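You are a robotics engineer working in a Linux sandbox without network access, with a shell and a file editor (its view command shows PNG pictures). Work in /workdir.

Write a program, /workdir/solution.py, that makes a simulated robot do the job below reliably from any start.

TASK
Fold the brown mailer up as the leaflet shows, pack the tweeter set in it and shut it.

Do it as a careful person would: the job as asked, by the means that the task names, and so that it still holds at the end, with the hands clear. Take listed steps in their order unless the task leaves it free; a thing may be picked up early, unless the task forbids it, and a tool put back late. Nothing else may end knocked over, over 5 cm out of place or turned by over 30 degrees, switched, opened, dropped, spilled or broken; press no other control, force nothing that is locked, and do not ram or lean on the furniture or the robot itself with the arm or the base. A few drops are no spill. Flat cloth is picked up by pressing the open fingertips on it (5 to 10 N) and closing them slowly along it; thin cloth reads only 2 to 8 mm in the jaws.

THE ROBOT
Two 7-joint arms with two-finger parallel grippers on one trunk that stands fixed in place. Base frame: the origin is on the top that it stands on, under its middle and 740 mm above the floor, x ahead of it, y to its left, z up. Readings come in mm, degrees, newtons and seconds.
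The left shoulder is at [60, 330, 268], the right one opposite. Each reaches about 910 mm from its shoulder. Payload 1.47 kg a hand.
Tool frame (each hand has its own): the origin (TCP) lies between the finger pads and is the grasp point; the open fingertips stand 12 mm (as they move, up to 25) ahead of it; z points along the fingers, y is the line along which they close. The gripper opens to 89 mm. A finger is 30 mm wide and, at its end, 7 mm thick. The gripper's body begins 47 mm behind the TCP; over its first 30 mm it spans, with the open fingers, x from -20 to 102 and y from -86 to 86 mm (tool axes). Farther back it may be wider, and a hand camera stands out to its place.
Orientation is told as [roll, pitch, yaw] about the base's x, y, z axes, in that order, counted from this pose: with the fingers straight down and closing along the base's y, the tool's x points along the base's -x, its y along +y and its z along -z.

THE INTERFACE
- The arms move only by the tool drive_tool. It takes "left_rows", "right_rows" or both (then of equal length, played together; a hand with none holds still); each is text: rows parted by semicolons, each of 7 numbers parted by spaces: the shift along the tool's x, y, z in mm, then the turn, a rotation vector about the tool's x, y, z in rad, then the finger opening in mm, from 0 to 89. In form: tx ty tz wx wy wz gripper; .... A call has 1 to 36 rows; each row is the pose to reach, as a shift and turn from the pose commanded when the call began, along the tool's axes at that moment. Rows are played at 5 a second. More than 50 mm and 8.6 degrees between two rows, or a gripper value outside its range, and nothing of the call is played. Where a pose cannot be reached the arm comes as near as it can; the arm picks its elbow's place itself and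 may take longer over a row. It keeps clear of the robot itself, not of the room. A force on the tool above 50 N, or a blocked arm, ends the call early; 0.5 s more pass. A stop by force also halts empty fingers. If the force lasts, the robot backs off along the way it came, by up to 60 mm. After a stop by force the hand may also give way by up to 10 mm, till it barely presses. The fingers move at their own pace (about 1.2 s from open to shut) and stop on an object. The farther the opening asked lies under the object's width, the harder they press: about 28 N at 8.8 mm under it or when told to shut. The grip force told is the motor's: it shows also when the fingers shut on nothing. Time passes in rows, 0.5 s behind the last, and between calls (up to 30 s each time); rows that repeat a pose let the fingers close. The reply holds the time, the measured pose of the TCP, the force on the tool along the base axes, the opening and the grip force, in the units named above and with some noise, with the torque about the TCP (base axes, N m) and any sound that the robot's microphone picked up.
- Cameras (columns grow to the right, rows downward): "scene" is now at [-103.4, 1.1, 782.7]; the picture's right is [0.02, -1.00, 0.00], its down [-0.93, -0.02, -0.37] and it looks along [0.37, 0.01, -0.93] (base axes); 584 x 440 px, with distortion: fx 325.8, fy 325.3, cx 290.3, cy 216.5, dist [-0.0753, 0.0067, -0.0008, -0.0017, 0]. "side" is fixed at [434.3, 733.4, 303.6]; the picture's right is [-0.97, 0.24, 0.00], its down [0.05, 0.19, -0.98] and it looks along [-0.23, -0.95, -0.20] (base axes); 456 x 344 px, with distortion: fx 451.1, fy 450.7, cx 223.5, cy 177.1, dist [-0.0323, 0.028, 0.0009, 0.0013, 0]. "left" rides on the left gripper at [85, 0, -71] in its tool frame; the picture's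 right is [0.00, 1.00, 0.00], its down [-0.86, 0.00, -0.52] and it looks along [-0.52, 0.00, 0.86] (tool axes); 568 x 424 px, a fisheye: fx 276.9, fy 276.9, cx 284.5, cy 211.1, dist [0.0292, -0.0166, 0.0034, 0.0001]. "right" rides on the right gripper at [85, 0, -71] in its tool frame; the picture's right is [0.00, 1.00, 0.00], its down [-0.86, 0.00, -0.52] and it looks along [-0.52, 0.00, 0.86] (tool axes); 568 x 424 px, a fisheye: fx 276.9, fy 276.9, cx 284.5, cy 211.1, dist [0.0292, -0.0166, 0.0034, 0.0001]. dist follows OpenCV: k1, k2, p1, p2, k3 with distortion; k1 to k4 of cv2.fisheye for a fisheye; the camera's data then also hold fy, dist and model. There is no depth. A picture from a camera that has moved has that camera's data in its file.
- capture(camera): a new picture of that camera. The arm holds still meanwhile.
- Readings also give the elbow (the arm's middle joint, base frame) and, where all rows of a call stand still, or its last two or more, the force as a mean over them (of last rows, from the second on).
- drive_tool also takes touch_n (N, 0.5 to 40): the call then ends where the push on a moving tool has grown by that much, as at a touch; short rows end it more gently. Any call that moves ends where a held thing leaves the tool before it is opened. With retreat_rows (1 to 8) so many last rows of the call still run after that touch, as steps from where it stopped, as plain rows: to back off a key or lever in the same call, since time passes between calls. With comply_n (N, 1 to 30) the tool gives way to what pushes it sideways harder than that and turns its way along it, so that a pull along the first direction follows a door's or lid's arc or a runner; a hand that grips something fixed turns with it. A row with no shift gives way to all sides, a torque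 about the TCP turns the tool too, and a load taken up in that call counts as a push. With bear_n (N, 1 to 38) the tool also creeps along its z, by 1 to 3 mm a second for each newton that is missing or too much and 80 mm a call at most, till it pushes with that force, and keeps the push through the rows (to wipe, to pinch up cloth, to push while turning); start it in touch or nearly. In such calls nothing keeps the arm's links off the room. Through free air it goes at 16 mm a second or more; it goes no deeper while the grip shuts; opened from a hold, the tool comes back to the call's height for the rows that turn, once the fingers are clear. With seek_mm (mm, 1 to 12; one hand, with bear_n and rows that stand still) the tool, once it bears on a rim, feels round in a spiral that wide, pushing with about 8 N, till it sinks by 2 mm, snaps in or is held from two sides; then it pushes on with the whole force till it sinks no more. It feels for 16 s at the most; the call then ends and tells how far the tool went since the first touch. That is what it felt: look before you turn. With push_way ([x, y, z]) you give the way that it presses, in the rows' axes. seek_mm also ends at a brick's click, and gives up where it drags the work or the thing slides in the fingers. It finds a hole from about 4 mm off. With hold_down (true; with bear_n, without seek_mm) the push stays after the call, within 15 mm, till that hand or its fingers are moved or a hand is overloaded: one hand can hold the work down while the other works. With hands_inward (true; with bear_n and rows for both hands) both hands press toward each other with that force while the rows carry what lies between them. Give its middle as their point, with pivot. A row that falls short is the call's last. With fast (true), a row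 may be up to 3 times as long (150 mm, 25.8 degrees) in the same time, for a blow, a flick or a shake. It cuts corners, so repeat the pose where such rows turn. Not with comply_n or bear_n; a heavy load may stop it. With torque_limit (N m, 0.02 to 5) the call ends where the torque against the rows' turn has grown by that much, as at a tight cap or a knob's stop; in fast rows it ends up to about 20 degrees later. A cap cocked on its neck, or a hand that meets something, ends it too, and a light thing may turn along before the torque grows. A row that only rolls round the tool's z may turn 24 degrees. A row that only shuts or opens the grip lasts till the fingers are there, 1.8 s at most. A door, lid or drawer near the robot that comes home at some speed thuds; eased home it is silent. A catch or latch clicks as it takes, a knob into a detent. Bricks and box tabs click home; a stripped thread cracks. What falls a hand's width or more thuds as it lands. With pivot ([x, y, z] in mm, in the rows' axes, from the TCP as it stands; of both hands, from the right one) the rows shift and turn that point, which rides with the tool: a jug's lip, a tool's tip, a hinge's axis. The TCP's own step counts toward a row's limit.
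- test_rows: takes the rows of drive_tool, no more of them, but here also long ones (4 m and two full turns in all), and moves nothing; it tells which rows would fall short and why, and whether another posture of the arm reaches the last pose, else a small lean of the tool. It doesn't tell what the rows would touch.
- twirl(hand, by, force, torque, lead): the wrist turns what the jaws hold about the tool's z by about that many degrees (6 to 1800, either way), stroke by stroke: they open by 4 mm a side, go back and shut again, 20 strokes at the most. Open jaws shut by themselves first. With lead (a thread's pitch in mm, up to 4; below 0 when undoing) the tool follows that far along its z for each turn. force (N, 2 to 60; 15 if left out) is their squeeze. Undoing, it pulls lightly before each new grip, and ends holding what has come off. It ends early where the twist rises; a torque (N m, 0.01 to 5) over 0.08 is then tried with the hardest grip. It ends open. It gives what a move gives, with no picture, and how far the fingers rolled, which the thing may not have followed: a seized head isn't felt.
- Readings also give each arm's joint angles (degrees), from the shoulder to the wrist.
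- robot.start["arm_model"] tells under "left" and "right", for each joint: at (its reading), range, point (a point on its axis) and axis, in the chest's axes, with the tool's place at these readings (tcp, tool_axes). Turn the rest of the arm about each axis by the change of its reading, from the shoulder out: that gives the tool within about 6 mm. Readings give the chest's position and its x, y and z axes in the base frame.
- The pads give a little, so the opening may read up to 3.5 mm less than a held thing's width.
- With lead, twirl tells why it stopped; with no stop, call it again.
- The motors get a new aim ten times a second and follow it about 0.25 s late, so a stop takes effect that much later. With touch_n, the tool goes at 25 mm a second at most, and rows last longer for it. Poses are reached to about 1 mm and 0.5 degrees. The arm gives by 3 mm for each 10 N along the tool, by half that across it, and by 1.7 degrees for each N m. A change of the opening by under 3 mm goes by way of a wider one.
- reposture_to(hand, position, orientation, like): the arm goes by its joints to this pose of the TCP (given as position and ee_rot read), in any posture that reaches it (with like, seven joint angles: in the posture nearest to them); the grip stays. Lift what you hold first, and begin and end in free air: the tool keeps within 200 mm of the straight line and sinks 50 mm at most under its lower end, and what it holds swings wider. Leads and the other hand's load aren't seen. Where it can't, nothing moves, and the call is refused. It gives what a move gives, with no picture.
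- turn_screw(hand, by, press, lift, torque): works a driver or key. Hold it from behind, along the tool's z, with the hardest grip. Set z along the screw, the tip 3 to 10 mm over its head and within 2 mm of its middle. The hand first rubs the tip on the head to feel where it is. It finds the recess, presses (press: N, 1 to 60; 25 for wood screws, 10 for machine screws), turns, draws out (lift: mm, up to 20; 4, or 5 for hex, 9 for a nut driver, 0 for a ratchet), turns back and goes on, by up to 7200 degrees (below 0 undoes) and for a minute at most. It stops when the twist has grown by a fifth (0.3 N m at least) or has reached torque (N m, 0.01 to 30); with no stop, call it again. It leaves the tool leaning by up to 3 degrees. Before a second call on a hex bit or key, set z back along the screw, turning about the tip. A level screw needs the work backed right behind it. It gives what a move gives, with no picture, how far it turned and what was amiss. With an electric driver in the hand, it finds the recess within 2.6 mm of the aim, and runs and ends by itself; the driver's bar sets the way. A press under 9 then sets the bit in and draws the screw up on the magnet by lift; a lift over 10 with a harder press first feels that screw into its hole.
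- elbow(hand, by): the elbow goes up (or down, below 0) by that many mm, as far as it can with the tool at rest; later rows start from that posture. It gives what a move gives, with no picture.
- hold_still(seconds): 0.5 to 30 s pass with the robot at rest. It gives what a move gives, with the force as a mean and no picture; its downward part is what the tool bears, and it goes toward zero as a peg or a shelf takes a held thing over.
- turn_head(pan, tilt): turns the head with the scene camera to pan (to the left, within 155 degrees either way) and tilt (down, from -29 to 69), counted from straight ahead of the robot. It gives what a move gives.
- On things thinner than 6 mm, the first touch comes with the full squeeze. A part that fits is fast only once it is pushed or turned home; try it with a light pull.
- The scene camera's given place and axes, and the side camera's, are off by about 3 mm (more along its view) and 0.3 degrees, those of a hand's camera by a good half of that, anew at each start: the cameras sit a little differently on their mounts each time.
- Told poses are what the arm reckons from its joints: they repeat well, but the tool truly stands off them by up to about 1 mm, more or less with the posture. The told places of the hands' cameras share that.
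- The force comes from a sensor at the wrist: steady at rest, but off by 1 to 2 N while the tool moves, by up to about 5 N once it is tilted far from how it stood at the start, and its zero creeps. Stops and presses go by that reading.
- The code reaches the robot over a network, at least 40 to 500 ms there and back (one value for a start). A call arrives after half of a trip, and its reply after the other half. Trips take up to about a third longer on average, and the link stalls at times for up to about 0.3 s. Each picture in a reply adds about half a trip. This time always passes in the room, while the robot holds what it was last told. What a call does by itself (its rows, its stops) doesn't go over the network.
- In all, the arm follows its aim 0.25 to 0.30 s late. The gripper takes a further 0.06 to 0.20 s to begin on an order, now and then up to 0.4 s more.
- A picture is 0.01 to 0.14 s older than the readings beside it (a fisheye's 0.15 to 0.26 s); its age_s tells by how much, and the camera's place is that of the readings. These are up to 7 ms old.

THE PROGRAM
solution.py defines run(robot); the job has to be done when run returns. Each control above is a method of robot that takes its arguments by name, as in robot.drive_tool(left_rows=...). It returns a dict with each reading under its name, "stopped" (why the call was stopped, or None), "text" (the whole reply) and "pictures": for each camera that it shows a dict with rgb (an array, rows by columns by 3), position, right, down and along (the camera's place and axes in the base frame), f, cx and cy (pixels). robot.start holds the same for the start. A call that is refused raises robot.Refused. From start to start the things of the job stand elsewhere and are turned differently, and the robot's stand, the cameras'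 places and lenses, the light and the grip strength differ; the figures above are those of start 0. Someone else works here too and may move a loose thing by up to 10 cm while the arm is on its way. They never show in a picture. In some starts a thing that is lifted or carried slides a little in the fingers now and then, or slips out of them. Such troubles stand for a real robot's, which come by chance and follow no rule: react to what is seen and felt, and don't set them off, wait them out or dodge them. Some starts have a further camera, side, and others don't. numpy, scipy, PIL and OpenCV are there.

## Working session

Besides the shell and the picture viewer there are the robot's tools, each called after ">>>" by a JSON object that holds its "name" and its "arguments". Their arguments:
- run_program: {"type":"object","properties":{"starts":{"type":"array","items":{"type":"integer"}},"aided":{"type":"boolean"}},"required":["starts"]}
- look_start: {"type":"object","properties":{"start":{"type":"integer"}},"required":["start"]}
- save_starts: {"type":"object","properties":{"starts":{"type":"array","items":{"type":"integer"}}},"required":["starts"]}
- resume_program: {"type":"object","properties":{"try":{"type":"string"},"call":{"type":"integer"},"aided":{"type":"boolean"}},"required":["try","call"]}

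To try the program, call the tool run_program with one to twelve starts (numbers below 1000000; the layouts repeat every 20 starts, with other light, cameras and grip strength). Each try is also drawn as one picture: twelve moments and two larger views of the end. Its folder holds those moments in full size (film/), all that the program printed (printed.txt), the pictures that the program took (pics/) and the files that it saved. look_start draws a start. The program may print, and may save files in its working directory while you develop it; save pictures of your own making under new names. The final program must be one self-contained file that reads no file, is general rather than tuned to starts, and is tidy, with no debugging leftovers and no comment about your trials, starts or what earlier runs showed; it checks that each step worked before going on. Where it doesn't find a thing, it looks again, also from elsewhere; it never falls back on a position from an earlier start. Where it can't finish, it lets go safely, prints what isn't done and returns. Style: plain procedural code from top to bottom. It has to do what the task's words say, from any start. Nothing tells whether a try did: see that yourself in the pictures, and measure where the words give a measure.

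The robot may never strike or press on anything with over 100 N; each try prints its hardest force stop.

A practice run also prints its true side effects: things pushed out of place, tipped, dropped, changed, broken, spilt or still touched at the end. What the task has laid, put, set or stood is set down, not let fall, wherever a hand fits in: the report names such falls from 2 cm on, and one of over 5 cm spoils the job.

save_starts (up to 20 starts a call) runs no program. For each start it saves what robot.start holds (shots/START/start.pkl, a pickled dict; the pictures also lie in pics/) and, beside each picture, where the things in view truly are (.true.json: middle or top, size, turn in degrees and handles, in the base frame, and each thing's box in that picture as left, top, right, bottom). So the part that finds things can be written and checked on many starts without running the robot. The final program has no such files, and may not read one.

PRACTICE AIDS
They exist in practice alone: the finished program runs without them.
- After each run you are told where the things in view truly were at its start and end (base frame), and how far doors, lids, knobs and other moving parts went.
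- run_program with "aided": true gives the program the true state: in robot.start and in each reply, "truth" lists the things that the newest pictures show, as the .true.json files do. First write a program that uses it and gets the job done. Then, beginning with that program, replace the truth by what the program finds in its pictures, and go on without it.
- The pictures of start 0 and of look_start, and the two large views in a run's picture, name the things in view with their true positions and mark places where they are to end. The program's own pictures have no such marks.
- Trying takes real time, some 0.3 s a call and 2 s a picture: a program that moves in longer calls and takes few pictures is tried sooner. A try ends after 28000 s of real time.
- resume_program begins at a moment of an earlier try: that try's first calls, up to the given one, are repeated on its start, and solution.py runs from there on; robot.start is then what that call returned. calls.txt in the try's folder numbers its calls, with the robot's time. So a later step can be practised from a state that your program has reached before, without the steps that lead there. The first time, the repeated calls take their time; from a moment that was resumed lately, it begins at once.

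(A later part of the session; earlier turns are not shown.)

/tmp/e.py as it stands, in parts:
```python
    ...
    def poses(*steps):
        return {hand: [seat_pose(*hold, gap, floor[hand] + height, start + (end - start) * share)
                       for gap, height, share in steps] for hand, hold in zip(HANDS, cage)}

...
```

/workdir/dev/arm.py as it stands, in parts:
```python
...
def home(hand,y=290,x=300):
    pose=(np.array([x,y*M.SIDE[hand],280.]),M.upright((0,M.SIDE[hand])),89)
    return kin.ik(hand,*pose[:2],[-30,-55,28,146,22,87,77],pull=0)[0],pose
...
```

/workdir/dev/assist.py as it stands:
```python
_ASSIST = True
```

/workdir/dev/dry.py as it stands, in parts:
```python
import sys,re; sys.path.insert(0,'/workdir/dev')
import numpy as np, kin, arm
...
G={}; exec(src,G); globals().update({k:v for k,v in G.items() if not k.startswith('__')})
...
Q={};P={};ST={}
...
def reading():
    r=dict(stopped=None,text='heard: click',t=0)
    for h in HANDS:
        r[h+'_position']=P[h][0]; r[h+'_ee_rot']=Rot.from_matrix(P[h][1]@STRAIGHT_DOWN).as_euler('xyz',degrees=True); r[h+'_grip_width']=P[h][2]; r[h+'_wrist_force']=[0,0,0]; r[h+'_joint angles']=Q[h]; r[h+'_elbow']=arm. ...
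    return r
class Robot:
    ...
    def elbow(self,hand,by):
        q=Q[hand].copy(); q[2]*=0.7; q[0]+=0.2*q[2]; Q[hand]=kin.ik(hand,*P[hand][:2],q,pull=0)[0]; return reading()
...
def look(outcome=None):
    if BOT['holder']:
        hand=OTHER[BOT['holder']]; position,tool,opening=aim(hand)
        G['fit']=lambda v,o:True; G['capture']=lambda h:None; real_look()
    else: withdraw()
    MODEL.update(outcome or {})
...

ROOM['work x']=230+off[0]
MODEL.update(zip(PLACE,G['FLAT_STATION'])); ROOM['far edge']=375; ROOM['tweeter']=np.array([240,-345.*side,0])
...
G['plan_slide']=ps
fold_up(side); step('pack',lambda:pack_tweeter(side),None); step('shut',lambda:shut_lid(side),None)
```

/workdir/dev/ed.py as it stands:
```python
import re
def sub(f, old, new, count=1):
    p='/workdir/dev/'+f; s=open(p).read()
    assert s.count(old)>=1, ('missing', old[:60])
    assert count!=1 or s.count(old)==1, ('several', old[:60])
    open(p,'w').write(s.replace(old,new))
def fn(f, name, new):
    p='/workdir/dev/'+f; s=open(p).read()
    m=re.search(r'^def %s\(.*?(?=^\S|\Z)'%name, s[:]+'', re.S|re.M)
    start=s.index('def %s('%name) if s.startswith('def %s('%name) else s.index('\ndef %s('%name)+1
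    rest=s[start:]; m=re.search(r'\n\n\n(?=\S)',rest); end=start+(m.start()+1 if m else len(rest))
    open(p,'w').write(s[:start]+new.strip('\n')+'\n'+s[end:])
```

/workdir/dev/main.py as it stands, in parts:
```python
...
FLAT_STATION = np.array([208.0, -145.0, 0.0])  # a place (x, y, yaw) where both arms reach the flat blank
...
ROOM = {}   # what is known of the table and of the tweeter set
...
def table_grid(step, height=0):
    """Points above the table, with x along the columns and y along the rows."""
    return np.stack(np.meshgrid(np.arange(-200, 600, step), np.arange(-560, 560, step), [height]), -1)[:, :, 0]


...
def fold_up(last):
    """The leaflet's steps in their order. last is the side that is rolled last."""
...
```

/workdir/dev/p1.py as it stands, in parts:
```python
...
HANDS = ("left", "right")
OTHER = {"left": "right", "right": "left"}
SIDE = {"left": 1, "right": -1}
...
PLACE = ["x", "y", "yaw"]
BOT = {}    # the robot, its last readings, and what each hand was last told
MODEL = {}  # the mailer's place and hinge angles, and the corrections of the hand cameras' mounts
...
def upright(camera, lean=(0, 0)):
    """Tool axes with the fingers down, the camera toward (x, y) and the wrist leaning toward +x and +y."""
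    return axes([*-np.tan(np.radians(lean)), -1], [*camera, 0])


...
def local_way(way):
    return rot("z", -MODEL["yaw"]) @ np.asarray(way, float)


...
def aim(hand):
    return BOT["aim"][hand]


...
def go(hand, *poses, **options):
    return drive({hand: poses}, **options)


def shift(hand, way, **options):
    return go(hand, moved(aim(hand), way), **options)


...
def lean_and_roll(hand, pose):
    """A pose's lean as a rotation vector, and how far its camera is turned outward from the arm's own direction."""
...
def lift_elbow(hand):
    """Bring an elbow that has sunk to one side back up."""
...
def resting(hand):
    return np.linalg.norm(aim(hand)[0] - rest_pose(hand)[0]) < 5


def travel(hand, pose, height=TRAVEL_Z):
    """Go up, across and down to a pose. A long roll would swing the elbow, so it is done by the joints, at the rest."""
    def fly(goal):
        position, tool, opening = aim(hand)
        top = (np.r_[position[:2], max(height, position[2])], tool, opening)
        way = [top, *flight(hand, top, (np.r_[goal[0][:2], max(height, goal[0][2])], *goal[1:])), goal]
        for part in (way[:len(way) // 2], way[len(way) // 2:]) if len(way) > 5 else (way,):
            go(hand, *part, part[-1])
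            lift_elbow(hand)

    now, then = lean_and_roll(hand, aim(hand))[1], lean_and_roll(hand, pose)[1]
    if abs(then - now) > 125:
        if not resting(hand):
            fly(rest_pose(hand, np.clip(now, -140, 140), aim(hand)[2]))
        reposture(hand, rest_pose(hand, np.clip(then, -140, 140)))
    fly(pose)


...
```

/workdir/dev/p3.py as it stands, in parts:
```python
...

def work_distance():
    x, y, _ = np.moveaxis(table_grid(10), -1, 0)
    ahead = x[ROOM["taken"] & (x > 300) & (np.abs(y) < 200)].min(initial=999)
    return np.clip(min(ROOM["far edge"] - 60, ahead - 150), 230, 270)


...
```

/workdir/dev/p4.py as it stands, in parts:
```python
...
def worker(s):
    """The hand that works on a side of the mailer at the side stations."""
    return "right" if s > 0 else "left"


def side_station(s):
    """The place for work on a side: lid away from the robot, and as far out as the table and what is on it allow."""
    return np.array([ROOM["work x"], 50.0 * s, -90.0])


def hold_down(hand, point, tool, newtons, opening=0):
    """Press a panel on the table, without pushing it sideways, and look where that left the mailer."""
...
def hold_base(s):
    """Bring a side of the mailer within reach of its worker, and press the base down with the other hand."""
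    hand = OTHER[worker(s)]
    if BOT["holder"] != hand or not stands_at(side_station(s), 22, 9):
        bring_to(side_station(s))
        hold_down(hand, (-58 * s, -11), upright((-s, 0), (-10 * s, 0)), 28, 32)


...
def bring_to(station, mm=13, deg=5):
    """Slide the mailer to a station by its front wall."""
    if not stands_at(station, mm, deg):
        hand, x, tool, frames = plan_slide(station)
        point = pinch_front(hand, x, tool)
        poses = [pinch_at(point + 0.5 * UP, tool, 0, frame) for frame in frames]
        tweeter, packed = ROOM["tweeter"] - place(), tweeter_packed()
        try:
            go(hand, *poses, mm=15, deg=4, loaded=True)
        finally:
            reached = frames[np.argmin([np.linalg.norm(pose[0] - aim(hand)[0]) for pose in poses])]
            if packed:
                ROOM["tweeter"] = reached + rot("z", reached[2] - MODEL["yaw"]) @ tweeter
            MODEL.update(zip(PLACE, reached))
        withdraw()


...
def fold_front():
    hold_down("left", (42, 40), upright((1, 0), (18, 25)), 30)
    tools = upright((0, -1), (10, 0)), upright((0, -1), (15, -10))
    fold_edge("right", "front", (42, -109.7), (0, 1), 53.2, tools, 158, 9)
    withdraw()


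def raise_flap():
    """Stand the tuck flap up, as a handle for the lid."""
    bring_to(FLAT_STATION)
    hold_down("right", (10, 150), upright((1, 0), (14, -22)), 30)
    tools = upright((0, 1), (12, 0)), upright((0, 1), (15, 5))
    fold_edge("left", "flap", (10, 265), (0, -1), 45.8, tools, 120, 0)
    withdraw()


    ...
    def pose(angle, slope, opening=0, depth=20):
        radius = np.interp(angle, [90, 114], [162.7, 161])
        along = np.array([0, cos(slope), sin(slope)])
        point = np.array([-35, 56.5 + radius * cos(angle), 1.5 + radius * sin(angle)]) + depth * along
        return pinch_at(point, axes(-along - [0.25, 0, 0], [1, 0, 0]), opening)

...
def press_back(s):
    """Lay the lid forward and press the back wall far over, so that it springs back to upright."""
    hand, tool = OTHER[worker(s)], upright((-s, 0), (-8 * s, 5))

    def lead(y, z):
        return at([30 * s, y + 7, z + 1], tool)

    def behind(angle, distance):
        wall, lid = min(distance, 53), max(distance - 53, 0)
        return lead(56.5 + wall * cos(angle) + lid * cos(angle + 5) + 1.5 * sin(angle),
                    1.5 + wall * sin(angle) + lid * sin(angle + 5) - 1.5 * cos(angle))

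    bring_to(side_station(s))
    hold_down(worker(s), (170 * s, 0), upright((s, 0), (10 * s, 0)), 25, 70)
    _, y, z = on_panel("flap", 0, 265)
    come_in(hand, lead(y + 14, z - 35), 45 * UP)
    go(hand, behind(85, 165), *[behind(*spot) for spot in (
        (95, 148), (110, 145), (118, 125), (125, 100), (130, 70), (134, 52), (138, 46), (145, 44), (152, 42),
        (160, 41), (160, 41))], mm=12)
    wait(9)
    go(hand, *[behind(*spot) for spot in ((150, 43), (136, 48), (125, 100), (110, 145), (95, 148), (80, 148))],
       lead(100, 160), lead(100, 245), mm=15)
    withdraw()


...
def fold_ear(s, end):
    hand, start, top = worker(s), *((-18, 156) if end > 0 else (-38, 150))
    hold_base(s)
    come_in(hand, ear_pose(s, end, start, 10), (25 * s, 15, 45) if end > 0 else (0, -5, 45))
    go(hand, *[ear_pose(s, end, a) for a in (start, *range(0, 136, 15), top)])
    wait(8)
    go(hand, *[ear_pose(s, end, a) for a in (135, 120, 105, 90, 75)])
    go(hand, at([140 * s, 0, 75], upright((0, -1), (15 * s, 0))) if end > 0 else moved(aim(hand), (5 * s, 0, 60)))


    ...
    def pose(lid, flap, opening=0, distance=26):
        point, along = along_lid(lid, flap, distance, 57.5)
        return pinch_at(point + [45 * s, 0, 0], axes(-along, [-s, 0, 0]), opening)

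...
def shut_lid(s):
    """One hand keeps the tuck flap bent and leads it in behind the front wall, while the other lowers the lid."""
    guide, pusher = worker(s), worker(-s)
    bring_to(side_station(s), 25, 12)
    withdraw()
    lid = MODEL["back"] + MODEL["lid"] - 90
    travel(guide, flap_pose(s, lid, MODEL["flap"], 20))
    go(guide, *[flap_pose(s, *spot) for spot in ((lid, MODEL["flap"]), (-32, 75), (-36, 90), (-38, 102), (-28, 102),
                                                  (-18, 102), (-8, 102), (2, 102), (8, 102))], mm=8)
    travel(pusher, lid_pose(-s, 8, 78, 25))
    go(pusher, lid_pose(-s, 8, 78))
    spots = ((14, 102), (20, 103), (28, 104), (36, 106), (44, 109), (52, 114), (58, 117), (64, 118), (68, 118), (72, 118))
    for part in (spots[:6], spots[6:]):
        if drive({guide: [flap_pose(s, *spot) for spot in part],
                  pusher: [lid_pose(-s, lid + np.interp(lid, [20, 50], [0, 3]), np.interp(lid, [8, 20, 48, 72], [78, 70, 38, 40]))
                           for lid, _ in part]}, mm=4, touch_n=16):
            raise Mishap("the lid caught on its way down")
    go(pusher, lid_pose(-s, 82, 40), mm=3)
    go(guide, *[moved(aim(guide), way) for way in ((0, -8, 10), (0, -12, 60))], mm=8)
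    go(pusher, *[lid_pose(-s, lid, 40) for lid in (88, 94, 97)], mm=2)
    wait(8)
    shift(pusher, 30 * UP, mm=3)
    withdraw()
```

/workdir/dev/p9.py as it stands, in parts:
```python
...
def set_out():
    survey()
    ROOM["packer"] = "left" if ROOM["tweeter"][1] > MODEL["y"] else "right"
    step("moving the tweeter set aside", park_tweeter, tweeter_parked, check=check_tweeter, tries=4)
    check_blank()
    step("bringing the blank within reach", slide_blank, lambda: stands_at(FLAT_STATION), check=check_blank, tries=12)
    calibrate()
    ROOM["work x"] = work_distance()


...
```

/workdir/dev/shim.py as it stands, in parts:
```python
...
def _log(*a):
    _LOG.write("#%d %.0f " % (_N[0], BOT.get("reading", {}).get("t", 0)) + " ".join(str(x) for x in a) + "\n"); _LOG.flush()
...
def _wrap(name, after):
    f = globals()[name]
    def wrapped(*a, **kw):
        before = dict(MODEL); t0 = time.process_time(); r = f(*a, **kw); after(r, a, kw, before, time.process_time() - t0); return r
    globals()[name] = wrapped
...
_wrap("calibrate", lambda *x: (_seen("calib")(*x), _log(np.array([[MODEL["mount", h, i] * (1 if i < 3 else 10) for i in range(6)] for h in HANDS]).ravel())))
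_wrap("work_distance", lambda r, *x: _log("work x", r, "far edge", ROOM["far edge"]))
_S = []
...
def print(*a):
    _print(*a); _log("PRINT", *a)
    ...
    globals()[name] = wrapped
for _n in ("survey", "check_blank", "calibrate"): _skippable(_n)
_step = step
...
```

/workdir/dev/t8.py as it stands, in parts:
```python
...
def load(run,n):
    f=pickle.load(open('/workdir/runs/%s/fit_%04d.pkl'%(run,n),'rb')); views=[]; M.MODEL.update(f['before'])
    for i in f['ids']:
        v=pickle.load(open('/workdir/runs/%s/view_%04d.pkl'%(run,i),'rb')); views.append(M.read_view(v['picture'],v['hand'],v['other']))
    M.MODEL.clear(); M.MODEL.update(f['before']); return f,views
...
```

```bash
cd /workdir; sed -i "s/lambda v,o:True/lambda *a:True/" dev/dry.py; (time EASEL=1 python3 dev/dry.py 1 0 0 0) > /tmp/d1.txt 2>&1 & python3 dev/dry.py -1 0 0 0 > /tmp/d2.txt 2>&1; wait; cat /tmp/d1.txt; echo; cat /tmp/d2.txt
```

```text
folding the front wall | L easel=-23 release<withdraw | R q4=173 touch_table<fold_edge | R gap=36 hand-hand fold_edge<fold_front
raising the tuck flap | R q6=10 release<withdraw | R easel=12 release<withdraw | L q4=165 touch_table<fold_edge | L gap=28 hand-hand fold_edge<raise_flap
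raising the back wall | L q4=162 come_in<raise_back
   slide right 45 z [  -0.   -0. -100.] cam -1.0  [ 213. -100.  -21.] 13.0
setting the back wall  | R q4=175 pinch<pinch_front | R q7=165 pinch<pinch_front | R q3=100 release<withdraw | R mast=32 fly<travel | L easel=-17 come_in<press_back
folding a back ear in | L q4=172 come_in<hold_down | L q6=0 bear<hold_down | R q4=176 fold_ear<fold_up | R q6=-34 fold_ear<fold_up | R q7=174 fly<travel | R q3=104 fold_ear<fold_up | R el=-506 fly<travel
folding a front ear in | R q4=166 fold_ear<fold_up | R mast=30 fly<travel
   slide left 45 z [  -0.   -0. -100.] cam 1.0  [230.  14. -90.] 37.0
folding a back ear in | L q4=176 fold_ear<fold_up | L q6=-34 fold_ear<fold_up | L q7=174 fly<travel | L q3=104 fold_ear<fold_up | L easel=7 come_in<fold_ear | R q4=172 bear<hold_down | R q6=-3 bear<hold_down | R q3=83 bear<hold_down
folding a front ear in | L q4=166 fold_ear<fold_up | L mast=30 fly<travel
rolling a side wall | L q4=171 touch_table<lift_side | L q7=159 lift_side<roll_side | L mast=13 fly<travel
   slide left -45 z [  -0.   -0. -100.] cam 1.0  [230. -14. -90.] 37.0
rolling a side wall | R q4=176 release<withdraw | R q6=-5 release<withdraw | R q7=159 lift_side<roll_side | R q3=174 release<withdraw | R el=-498 fly<travel | R mast=13 fly<travel | L q4=172 bear<hold_down | L q6=-3 bear<hold_down | L q3=83 bear<hold_down
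folding a wing in | L q4=176 release<withdraw | L q6=-5 release<withdraw | L q3=174 release<withdraw | R q4=174 fold_wing<fold_up
folding a wing in | L q4=177 fold_wing<fold_up | R q3=87 come_in<pinch_front | R mast=14 fly<travel
folding the tuck flap | L q4=173 fold_tuck<fold_up | L q6=0 fold_tuck<fold_up | L q3=85 fold_tuck<fold_up | L gap=13 cam-hand fold_tuck<fold_up | R q3=86 release<withdraw | R mast=20 release<withdraw
pack | R q4=177 pack_tweeter
shut | R q3=81 shut_lid | R gap=5 hand-hand shut_lid | R mast=10 release<withdraw | L gap=4 hand-hand shut_lid | L easel=-28 fly<travel

real	0m7.500s
user	0m6.970s
sys	0m0.031s

folding the front wall | R q4=173 touch_table<fold_edge | R gap=36 hand-hand fold_edge<fold_front
raising the tuck flap | R q6=10 release<withdraw | L q4=165 touch_table<fold_edge | L gap=28 hand-hand fold_edge<raise_flap
raising the back wall | L q4=162 come_in<raise_back
   slide left 0 z [  -0.   -0. -100.] cam 1.0  [ 213. -123.  -21.] 46.0
setting the back wall  | L q4=169 release<withdraw | L q3=125 fly<travel | L gap=-6 hand-wrist fly<travel | L mast=-64 bring_to<press_back
folding a back ear in | R q4=172 bear<hold_down | R q6=-3 bear<hold_down | R q3=83 bear<hold_down | L q4=176 fold_ear<fold_up | L q6=-34 fold_ear<fold_up | L q7=174 fly<travel | L q3=104 fold_ear<fold_up
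folding a front ear in | L q4=166 fold_ear<fold_up | L mast=30 fly<travel
   slide left -45 z [  -0.   -0. -100.] cam 1.0  [230. -14. -90.] 37.0
folding a back ear in | R q4=176 fold_ear<fold_up | R q6=-34 fold_ear<fold_up | R q7=174 fly<travel | R q3=174 release<withdraw | R el=-506 fly<travel | L q4=172 bear<hold_down | L q6=-3 bear<hold_down | L q3=83 bear<hold_down
folding a front ear in | R q4=166 fold_ear<fold_up | R mast=30 fly<travel
rolling a side wall | R q4=171 touch_table<lift_side | R q7=159 lift_side<roll_side | R mast=13 fly<travel
   slide left 45 z [  -0.   -0. -100.] cam 1.0  [230.  14. -90.] 37.0
rolling a side wall | L q4=176 release<withdraw | L q6=-5 release<withdraw | L q7=159 lift_side<roll_side | L q3=174 release<withdraw | L mast=13 fly<travel | R q4=172 bear<hold_down | R q6=-3 bear<hold_down | R q3=83 bear<hold_down
folding a wing in | R q4=176 release<withdraw | R q6=-5 release<withdraw | R q3=174 release<withdraw | R el=-498 fly<travel | L q4=174 fold_wing<fold_up
folding a wing in | R q4=177 fold_wing<fold_up | L q3=87 come_in<pinch_front | L mast=14 fly<travel
folding the tuck flap | R q4=173 fold_tuck<fold_up | R q6=0 fold_tuck<fold_up | R q3=85 fold_tuck<fold_up | R gap=13 hand-cam fold_tuck<fold_up | L q3=86 release<withdraw | L mast=20 release<withdraw
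pack | L q4=177 pack_tweeter
shut | L q3=81 shut_lid | L gap=5 hand-hand shut_lid | L mast=10 release<withdraw | R gap=4 hand-hand shut_lid
```

```bash
cd /workdir; grep -n "STEP\|PRINT" runs/060_start19/log.txt | cut -c1-160; dev/tr 060_start19 300 345 200; python3 dev/dry.py 1 40 0 0
```

```text
3:#9 17 == STEP 1 moving the tweeter set aside
8:#24 51 == STEP 2 bringing the blank within reach
12:#45 110 PRINT bringing the blank within reach: stopped in row 4 (right hand): the arm was blocked (arm near the robot's body); trying again
24:#116 285 == STEP 3 folding the front wall up
26:#143 331 PRINT folding the front wall up: the fingers found no edge to push on; trying again
30:#190 431 == STEP 4 raising the tuck flap
34:#233 517 == STEP 5 raising the back wall
36:#249 557 PRINT raising the back wall: the left hand fell 73 mm short; trying again
39:#282 630 PRINT raising the back wall: the left hand fell 66 mm short; trying again
41:#291 644 == STEP 6 setting the back wall upright
44:#345 803 == STEP 7 folding a back ear in
47:#392 916 == STEP 8 folding a front ear in
48:#398 934 PRINT folding a front ear in: the right hand met something on its way in; trying again
53:#443 1035 PRINT folding a front ear in: the left hand fell 18 mm short; trying again
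58:#493 1152 PRINT folding a front ear in: the left hand fell 17 mm short; trying again
60:#505 1174 PRINT Not done: folding a front ear in, and what follows it.
#300 671.3 reposture<travel L[-240.3 311.2 268.1] F[0.1 -0.5 0. ] g89 q[-11 -50 14 147 11 83 -153] |
#301 676.3 fly<travel L[-45.3 -56.6 70.5] F[0.1 -0.2 -0.1] g34 |
#302 678.9 come_in<pinch_front L[-45.3 -56.9 29. ] F[-0.3 -0.2 0. ] g34 q[29 13 48 141 -32 26 -125] |
#303 680.6 pinch<pinch_front L[-45.1 -56.7 29.2] F[0.2 -0.2 0. ] g3 | M=222,-97,-49
#304 682.4 bring_to<press_back L[-59.8 -40.8 30. ] F[0.2 -0.5 0. ] g3 | M=224,-88,-58
#305 683.8 release<withdraw L[-45.1 -56.6 29.5] F[0.4 -0.3 0.1] g30 |
#306 685.3 release<withdraw L[-48.4 -57.2 54.3] F[0.4 -0.3 -0.2] g30 |
#307 687.3 release<withdraw L[-49.1 -57.1 247.1] F[0.3 -0.2 0. ] g30 |
#308 691.7 fly<travel L[-278.3 263.5 255.3] F[0.3 -0.3 0. ] g30 |
#309 696.9 reposture<travel L[-278.9 262.4 255.4] F[0.4 -0.3 -0.2] g30 q[-29 -55 25 146 21 86 76] |
#310 698.4 fly<travel L[-279.1 263. 267.8] F[0.1 -0.3 0.1] g89 |
#311 703.9 reposture<travel L[-279.5 262.6 268.1] F[0.2 -0.4 -0.2] g89 q[-11 -50 14 147 11 83 -153] |
#312 709.0 fly<travel L[-44.5 -56.5 70.1] F[0.2 -0.4 0.3] g34 |
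#313 711.6 come_in<pinch_front L[-44.8 -56.7 29.2] F[0.2 -0.1 0.1] g34 q[43 6 34 146 -17 22 -147] |
#314 713.3 pinch<pinch_front L[-44.5 -56.8 29.4] F[0.3 -0.1 0. ] g3 |
#315 714.5 bring_to<press_back L[-51.3 -50.2 29.4] F[0.3 -0.2 -0.1] g3 | M=226,-83,-62
#316 715.9 release<withdraw L[-45.3 -56.1 29.4] F[0.2 -0.2 0. ] g30 | M=225,-84,-62
#317 717.4 release<withdraw L[-48.6 -56.6 54.2] F[0.2 -0.2 0.3] g30 |
#318 719.4 release<withdraw L[-49. -57.2 247. ] F[0.4 -0.5 -0.1] g30 |
#319 723.4 fly<travel L[-291.4 242.5 255.8] F[0.3 -0.4 0. ] g30 |
#320 728.5 reposture<travel L[-291.3 242.5 255.3] F[0.3 -0.4 0. ] g30 q[-28 -55 25 146 20 86 76] |
#321 730.2 fly<travel L[-291.7 242.6 267.4] F[0.3 -0.4 0.1] g89 |
#322 735.9 reposture<travel L[-291.5 242.3 267.7] F[0.2 -0.3 0.1] g89 q[-11 -50 14 147 11 83 -153] |
#323 740.9 fly<travel L[-170.6 0.1 58.8] F[0.3 -0.4 0.1] g70 |
#324 743.5 come_in<hold_down L[-169.4 -0. 14.5] F[0.3 -0.4 0. ] g70 q[75 -15 -6 176 -18 9 -156] |
#325 745.7 hold_down<press_back L[-169.1 -0.5 5.6] F[-0.1 0.3 2. ] g70 TOUCH | M=225,-84,-61
#326 747.5 bear<hold_down L[-168.8 -0.3 5.3] F[-1.3 -0.5 9.3] g71 | M=226,-84,-62
#327 749.3 bear<hold_down L[-169. -0.7 5. ] F[-2.9 1.1 19. ] g73 |
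#328 751.0 bear<hold_down L[-169. -0.4 4.9] F[-2.8 0.5 26.2] g73 |
#329 752.8 bear<hold_down L[-169. -0.3 4.9] F[-0.8 0.6 24.8] g73 |
#330 754.6 bear<hold_down L[-168.9 -0.1 4.8] F[-0.1 0.4 26.6] g74 |
#331 capture<look |
#332 758.6 fly<travel R[-30.8 182.1 192.9] F[0.3 -0.6 -0.1] g0 |
#333 761.4 come_in<press_back R[-29.2 182.8 147.1] F[0.5 0.1 -0.1] g0 q[1 9 46 118 3 57 107] |
#334 768.9 press_back<fold_up R[-29.5 32.9 26.2] F[1.9 3.8 18.3] g0 | BW=140 rbe=-6 lbe=-6
#335 778.6 press_back<fold_up L[-171.3 0.8 5. ] F[0.1 -0.6 24.5] g73 R[-29.2 30.5 22.8] F[0.3 2.8 11.7] g0 | M=225,-84,-62 BW=147 rbe=-26 lbe=-26
#336 784.2 press_back<fold_up R[-28.7 107.2 245.6] F[0.1 -0.4 -0.2] g0 | M=224,-85,-62 BW=87 rbe=-11 lbe=-11
#337 787.2 fly<travel R[218.7 -30.7 268. ] F[0.3 -0.4 0. ] g89 |
#338 788.5 release<withdraw L[-177.7 1.9 5. ] F[0.8 -0.2 3.1] g90 | M=223,-82,-62
#339 789.9 release<withdraw L[-182.5 3.1 29.2] F[0.1 -0.2 0.1] g89 |
#340 792.1 release<withdraw L[-182.1 2.7 261.4] F[0.3 -0.4 0. ] g89 |
#341 796.3 fly<travel L[-294.7 242.6 267.6] F[0.3 -0.4 0.5] g89 |
#342 801.1 reposture<travel L[-293.4 243.4 268.3] F[0.3 -0.3 0.1] g89 q[-29 -55 26 146 20 86 76] |
#343 802.7 fly<travel L[-294.6 243.2 267.8] F[0.4 -0.5 0.1] g89 |
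#344 capture<look |
#345 capture<look |
#345 == STEP 7 folding a back ear in
folding the front wall | R q4=173 touch_table<fold_edge | R gap=36 hand-hand fold_edge<fold_front
raising the tuck flap | R q6=10 release<withdraw | L q4=165 touch_table<fold_edge | L gap=28 hand-hand fold_edge<raise_flap
raising the back wall | L q4=162 come_in<raise_back
   slide left 0 z [  -0.   -0. -100.] cam 1.0  [ 222. -100.  -21.] 67.0
setting the back wall  | L q7=154 press_back<fold_up | L q3=142 fly<travel | L gap=-6 hand-wrist fly<travel | L mast=-71 bring_to<press_back | R q4=167 release<withdraw | R q6=-0 release<withdraw
folding a back ear in | L q4=167 bear<hold_down | L q6=0 bear<hold_down | R q4=170 fold_ear<fold_up | R q6=-27 fold_ear<fold_up | R q7=174 fly<travel | R q3=108 come_in<fold_ear | R el=-506 fly<travel
folding a front ear in | R q4=162 fold_ear<fold_up
   slide left 0 z [  -0.   -0. -100.] cam 1.0  [270.  27. -90.] 77.0
folding a back ear in | L q4=170 fold_ear<fold_up | L q6=-27 fold_ear<fold_up | L q7=174 fly<travel | L q3=108 come_in<fold_ear | R q4=167 bear<hold_down | R q6=0 bear<hold_down
folding a front ear in | L q4=162 fold_ear<fold_up
rolling a side wall | L q4=165 touch_table<lift_side | L q7=165 lift_side<roll_side
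   slide left 0 z [  -0.   -0. -100.] cam 1.0  [270. -27. -90.] 77.0
rolling a side wall | R q4=167 release<withdraw | R q6=-1 release<withdraw | R q7=165 lift_side<roll_side | L q4=167 bear<hold_down | L q6=0 bear<hold_down
folding a wing in | L q4=170 bear<hold_front | L q6=-1 release<withdraw | R q4=166 fold_wing<fold_up
folding a wing in | L q4=170 release<withdraw | R q3=89 bear<hold_front | R mast=11 fly<travel
folding the tuck flap | L q4=169 fold_tuck<fold_up | L q6=-9 fold_tuck<fold_up | L q3=85 fold_tuck<fold_up | L gap=13 cam-hand fold_tuck<fold_up | R q3=89 release<withdraw | R mast=32 release<withdraw
pack | R q4=176 pack_tweeter
shut | R q3=80 shut_lid | R gap=5 hand-hand shut_lid | L gap=4 hand-hand shut_lid
```

```bash
cd /workdir; cat > /tmp/e3.py <<'EOF'
import sys; sys.path.insert(0,'/workdir/dev')
from ed import *
sub('p4.py','upright((1, 0), (18, 25)), 30)','upright((-1, 0), (18, 25)), 30)')
sub('p4.py','upright((1, 0), (14, -22)), 30)','upright((0.8, -0.6), (14, -22)), 30)')
sub('p4.py','(25 * s, 15, 45)','(25 * s, 6, 45)')
sub('p1.py','''    now, then = lean_and_roll(hand, aim(hand))[1]''','''    other = OTHER[hand]
    if resting(other) and np.linalg.norm((pose[0] - aim(other)[0])[:2]) < 170:
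        shift(other, local_way([30, 90 * SIDE[other], 0]))
    now, then = lean_and_roll(hand, aim(hand))[1]''')
sub('p4.py','''            go(hand, *poses, mm=15, deg=4, loaded=True)
''','''            for part in (poses[:5], poses[5:10], poses[10:]):
                go(hand, *part, mm=15, deg=4, loaded=True)
                lift_elbow(hand)
''')
EOF
python3 /tmp/e3.py; dev/mk dev/assist.py
cat > dev/t10.py <<'EOF'
import sys,os; os.environ['EASEL']='1'; sys.argv=['x','1']
src=open('/workdir/dev/dry.py').read(); src=src[:src.index('fold_up(side);')]
exec(src)
import itertools
MODEL.update(front=88,back=83,lid=-22,flap=59)
for s in (1,-1): MODEL.update({("outer", s): 89.5, ("top", s): 80.5, ("inner", s): 98.5, ("back ear", s): 90, ("front ear", s): 90,("wing",s):95})
M0=dict(MODEL)
def trial(st,s):
    for h in HANDS: Q[h],P[h]=arm.home(h)
    BOT['aim']={h:P[h] for h in HANDS}; BOT['reading']=reading()
    MODEL.update(M0); MODEL.update(zip(PLACE,st)); G['side_station']=lambda s:np.array(st,float); ST.clear()
    shut_lid(s)
    print(st,s,' '.join('%s q4=%.0f q6=%.0f q7=%.0f mast=%.0f easel=%.0f el=%.0f;'%(h[0],*[ST[h][k][0] for k in('q4','q6','q7','mast','easel','el')]) for h in HANDS),'gap %.0f'%min(ST[h]['gap'][0] for h in HANDS),flush=True)
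for st,s in [((270,50,-90),1),((270,-50,-90),-1),((230,50,-90),1),((230,-50,-90),-1),((230,-70,-115),-1),((230,-40,-125),-1),((220,-20,-140),-1),((225,30,-60),1),((225,0,-60),1),((220,0,-45),1),((220,-20,-45),1),((210,-20,-30),1),((230,-30,-70),1),((230,-30,-90),1)]: trial(st,s)
EOF
python3 dev/t10.py
```

```text
(270, 50, -90) 1 l q4=155 q6=27 q7=76 mast=128 easel=-66 el=-305; r q4=155 q6=15 q7=148 mast=40 easel=33 el=-388; gap 4
(270, -50, -90) -1 l q4=155 q6=15 q7=148 mast=40 easel=29 el=-388; r q4=155 q6=27 q7=76 mast=128 easel=-28 el=-305; gap 4
(230, 50, -90) 1 l q4=159 q6=29 q7=76 mast=128 easel=-28 el=-320; r q4=156 q6=18 q7=145 mast=10 easel=70 el=-401; gap 4
(230, -50, -90) -1 l q4=156 q6=18 q7=145 mast=10 easel=67 el=-401; r q4=159 q6=29 q7=76 mast=128 easel=-25 el=-320; gap 4
(230, -70, -115) -1 l q4=160 q6=11 q7=160 mast=36 easel=67 el=-409; r q4=165 q6=32 q7=78 mast=128 easel=71 el=-317; gap 4
(230, -40, -125) -1 l q4=166 q6=12 q7=174 mast=82 easel=70 el=-423; r q4=162 q6=32 q7=79 mast=108 easel=74 el=-308; gap 4
(220, -20, -140) -1 l q4=174 q6=10 q7=174 mast=124 easel=91 el=-510; r q4=162 q6=40 q7=79 mast=71 easel=104 el=-297; gap 4
(225, 30, -60) 1 l q4=161 q6=30 q7=79 mast=108 easel=16 el=-311; r q4=167 q6=13 q7=170 mast=68 easel=79 el=-427; gap 4
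(225, 0, -60) 1 l q4=157 q6=28 q7=80 mast=96 easel=14 el=-306; r q4=172 q6=17 q7=174 mast=90 easel=77 el=-446; gap 4
(220, 0, -45) 1 l q4=158 q6=36 q7=80 mast=67 easel=56 el=-295; r q4=177 q6=11 q7=174 mast=123 easel=93 el=-510; gap 4
(220, -20, -45) 1 l q4=155 q6=36 q7=80 mast=56 easel=55 el=-291; r q4=180 q6=13 q7=174 mast=128 easel=92 el=-539; gap 4
(210, -20, -30) 1 l q4=161 q6=43 q7=90 mast=39 easel=109 el=-293; r q4=173 q6=59 q7=146 mast=-12 easel=118 el=-343; gap 4
(230, -30, -70) 1 l q4=152 q6=21 q7=85 mast=117 easel=-12 el=-331; r q4=175 q6=21 q7=169 mast=85 easel=66 el=-459; gap 4
(230, -30, -90) 1 l q4=149 q6=23 q7=84 mast=128 easel=-34 el=-331; r q4=168 q6=25 q7=154 mast=24 easel=65 el=-429; gap 4
```

View /workdir/shots/16/pics/000_scene.png

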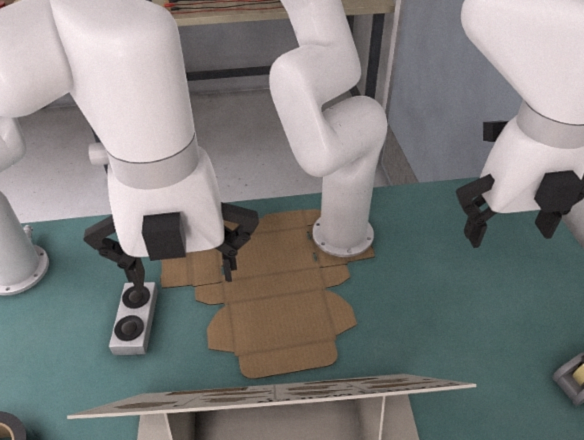

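```bash
cd /workdir; python3 - <<'EOF'
import json,glob
for n in range(20):
    o={}
    for f in glob.glob('/workdir/shots/%d/pics/*.true.json'%n):
        d=json.load(open(f))
        for t in (d if isinstance(d,list) else d.get('things',d)):
            if 'mailer ' not in t['name'] and 'centre' in t: o[t['name']]=t
    print(n,'; '.join('%s %g,%g,%g'%(k[:7],*t['centre'][:2],t['yaw']) for k,t in sorted(o.items()) if abs(t['centre'][1])<560))
EOF
```

```text
0 brown m 227,-166,115; tweeter 171,163,-160
1 brown m 199,-104,103; tweeter 203,166,-177
2 brown m 188,-150,104; tweeter 218,144,36
3 brown m 140,-47,106; tweeter 186,316,-46
4 brown m 279,-168,80; tweeter 155,154,138
5 brown m 239,-241,71; tweeter 171,118,-99
6 brown m 216,-187,79; tweeter 219,189,-170
7 brown m 246,-151,79; tweeter 205,242,65
8 brown m 182,-96,61; tweeter 261,292,-55
9 brown m 218,-128,109; tweeter 257,106,138
10 brown m 244,-150,95; tweeter 102,132,167
11 brown m 211,-103,53; tweeter 241,297,5
12 brown m 186,-151,68; tweeter 174,192,147
13 brown m 176,-135,76; tweeter 132,129,95
14 brown m 258,-87,60; tweeter 203,208,-177
15 brown m 35,170,-91; duct ta 440,-270,-90; leaflet 458,246,-80; tweeter 220,-44,-104
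16 brown m 87,169,-88; leaflet 468,142,-94; tweeter 215,-81,-6
17 brown m 239,-21,84; tweeter 268,317,-68
18 brown m 239,-101,127; tweeter 231,143,127
19 brown m 147,-83,100; tweeter 0,153,118
```

```bash
cd /workdir; cat > /tmp/e4.py <<'EOF'
import sys; sys.path.insert(0,'/workdir/dev')
from ed import *
fn('p3.py','work_distance','''
def size_up_table():
    """Note how near things stand ahead, and how far from the robot the box can be worked on."""
    x, y, _ = np.moveaxis(table_grid(10), -1, 0)
    ROOM["ahead"] = x[ROOM["taken"] & (x > 300) & (np.abs(y) < 200)].min(initial=999)
    ROOM["work x"] = np.clip(min(ROOM["far edge"] - 60, ROOM["ahead"] - 190), 230, 270)
''')
sub('p9.py','    ROOM["work x"] = work_distance()','    size_up_table()')
sub('shim.py','''_wrap("work_distance", lambda r, *x: _log("work x", r,''','''_wrap("size_up_table", lambda r, *x: _log("work x", ROOM["work x"], "ahead", ROOM["ahead"],''')
sub('shim.py','"check_blank", "calibrate")','"check_blank", "calibrate", "size_up_table")')
sub('p4.py','''    hand, tool = OTHER[worker(s)], upright((-s, 0), (-8 * s, 5))

    def lead(y, z):''','''    s, station = (s, side_station(s)) if ROOM["ahead"] > 460 else (1, FLAT_STATION + [0, -5, -15])
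    hand, tool = OTHER[worker(s)], upright((-s, 0), (-8 * s, 5))

    def lead(y, z):''')
sub('p4.py','''    bring_to(side_station(s))
    hold_down(worker(s), (170 * s, 0)''','''    bring_to(station)
    hold_down(worker(s), (170 * s, 0)''')
sub('p4.py','''    guide, pusher = worker(s), worker(-s)
    bring_to(side_station(s), 25, 12)
''','''    s, station = (s, side_station(s)) if ROOM["work x"] > 255 else (-1, side_station(-1) - [0, 20, 25])
    guide, pusher = worker(s), worker(-s)
    bring_to(station, 25, 12)
''')
sub('dry.py',"ROOM['work x']=230+off[0]","ROOM['work x']=230+off[0]; ROOM['ahead']=360 if EASELS else 999")
EOF
python3 /tmp/e4.py; dev/mk dev/assist.py; EASEL=1 python3 dev/dry.py 1 0 0 0 | sed 's/ | [LR] q3=[0-9]* [a-z_<]*//g' | head -8;  EASEL=1 python3 dev/dry.py 1 0 0 0 | tail -3; python3 dev/dry.py -1 40 0 0 | sed 's/ | [LR] q3=[0-9]* [a-z_<]*//g' | head -6
```

```text
folding the front wall | L q7=173 release<withdraw | R q4=173 touch_table<fold_edge | R gap=36 hand-hand fold_edge<fold_front
raising the tuck flap | R q6=8 release<withdraw | L q4=165 touch_table<fold_edge | L gap=28 hand-hand fold_edge<raise_flap
raising the back wall | L q4=163 pinch<raise_back
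   slide right 25 z [-37.  -0. -93.] cam 1.0  [ 208. -146.   -3.] 56.0
setting the back wall  | R q4=167 bring_to<press_back | L q7=159 fly<travel
   slide right 45 z [-17.  -0. -98.] cam -1.0  [ 213. -104.  -32.] 19.0
folding a back ear in | R q4=176 fold_ear<fold_up | R q6=-34 fold_ear<fold_up | R q7=174 fly<travel | R el=-506 fly<travel | L q4=172 bear<hold_down | L q6=-3 bear<hold_down
folding a front ear in | R q4=166 fold_ear<fold_up | R mast=30 fly<travel
pack | R q4=177 pack_tweeter
   slide left -25 z [  -0.   -0. -100.] cam 1.0  [230.  22. -96.] 46.0
shut | L q4=165 come_in<pinch_front | L q7=160 fly<travel | L gap=5 hand-hand shut_lid | L mast=36 release<withdraw | R q4=165 shut_lid | R gap=4 hand-hand shut_lid
folding the front wall | L q7=173 release<withdraw | R q4=173 touch_table<fold_edge | R gap=36 hand-hand fold_edge<fold_front
raising the tuck flap | R q6=8 release<withdraw | L q4=165 touch_table<fold_edge | L gap=28 hand-hand fold_edge<raise_flap
raising the back wall | L q4=163 pinch<raise_back
   slide left 0 z [  -0.   -0. -100.] cam 1.0  [ 222. -123.  -21.] 83.0
setting the back wall  | L q4=164 release<withdraw | L mast=-62 bring_to<press_back
folding a back ear in | R q4=167 come_in<hold_down | R q6=1 bear<hold_down | L q4=170 fold_ear<fold_up | L q6=-27 fold_ear<fold_up | L q7=174 fly<travel
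```

```bash
cd /workdir; sed -i 's/upright((-1, 0), (18, 25)), 30)/upright((-0.9, -0.4), (18, 25)), 30)/' dev/p4.py; dev/mk dev/assist.py
cat > dev/t11.py <<'EOF'
import sys,os; sys.argv=['x','-1','40','0','0']
src=open('/workdir/dev/dry.py').read(); src=src[:src.index('fold_up(side);')]
exec(src)
MODEL.update(front=88,back=58,lid=4,flap=2)
d=Robot.drive_tool
def dd(self,**kw):
    r=d(self,**kw); print(sys._getframe(3).f_code.co_name,Q['left'],P['left'][0],arm.elbow('left',Q['left']),P['right'][0]); return r
Robot.drive_tool=dd
bring_to(side_station(-1))
EOF
python3 dev/t11.py; grep -h "elbow" runs/054_start0/printed.txt | head -20 | cut -c1-200
```

```text
   slide left 0 z [  -0.   -0. -100.] cam 1.0  [ 222. -123.  -21.] 83.0
shift [-30. -55.  26. 146.  21.  87.  74.] [300. 290. 280.] [-114.  204.  474.] [ 330. -380.  280.]
fly [ -9. -47.  44. 135.  31.  84.  58.] [261.  79. 277.] [-122.  265.  494.] [ 330. -380.  280.]
fly [-55. -43. 119. 104.  44.  60.  47.] [ 208. -202.   96.] [-29. 125. 465.] [ 330. -380.  280.]
come_in [-47. -67. 103. 103.  69.  73.  35.] [ 208. -202.   54.] [-87.  94. 373.] [ 330. -380.  280.]
grip [-47. -67. 103. 103.  69.  73.  35.] [ 208. -202.   54.] [-87.  94. 373.] [ 330. -380.  280.]
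bring_to [-42. -62. 102. 112.  67.  69.   5.] [ 200. -167.   55.] [-102.  115.  395.] [ 330. -380.  280.]
bring_to [-33. -77.  90. 124.  80.  82. -39.] [ 200. -106.   55.] [-152.  131.  333.] [ 330. -380.  280.]
bring_to [-30. -87.  85. 134.  85.  92. -74.] [213. -50.  55.] [-168.  140.  285.] [ 330. -380.  280.]
release [-31. -94.  79. 133.  85. 100. -75.] [213. -50.  80.] [-164.  134.  260.] [ 330. -380.  280.]
release [-39. -79.  57. 117.  64. 113. -74.] [213. -50. 272.] [-132.  118.  351.] [ 330. -380.  280.]
fly [-48. -88.  46. 132.  56. 120. -35.] [248.  86. 275.] [-109.   90.  313.] [ 330. -380.  280.]
fly [-89. -94.  38. 139.  48. 124.  31.] [300. 290. 280.] [ 85.  34. 290.] [ 330. -380.  280.]
fly [-89. -94.  38. 139.  48. 124.  31.] [300. 290. 280.] [ 85.  34. 290.] [ 300. -290.  280.]
```

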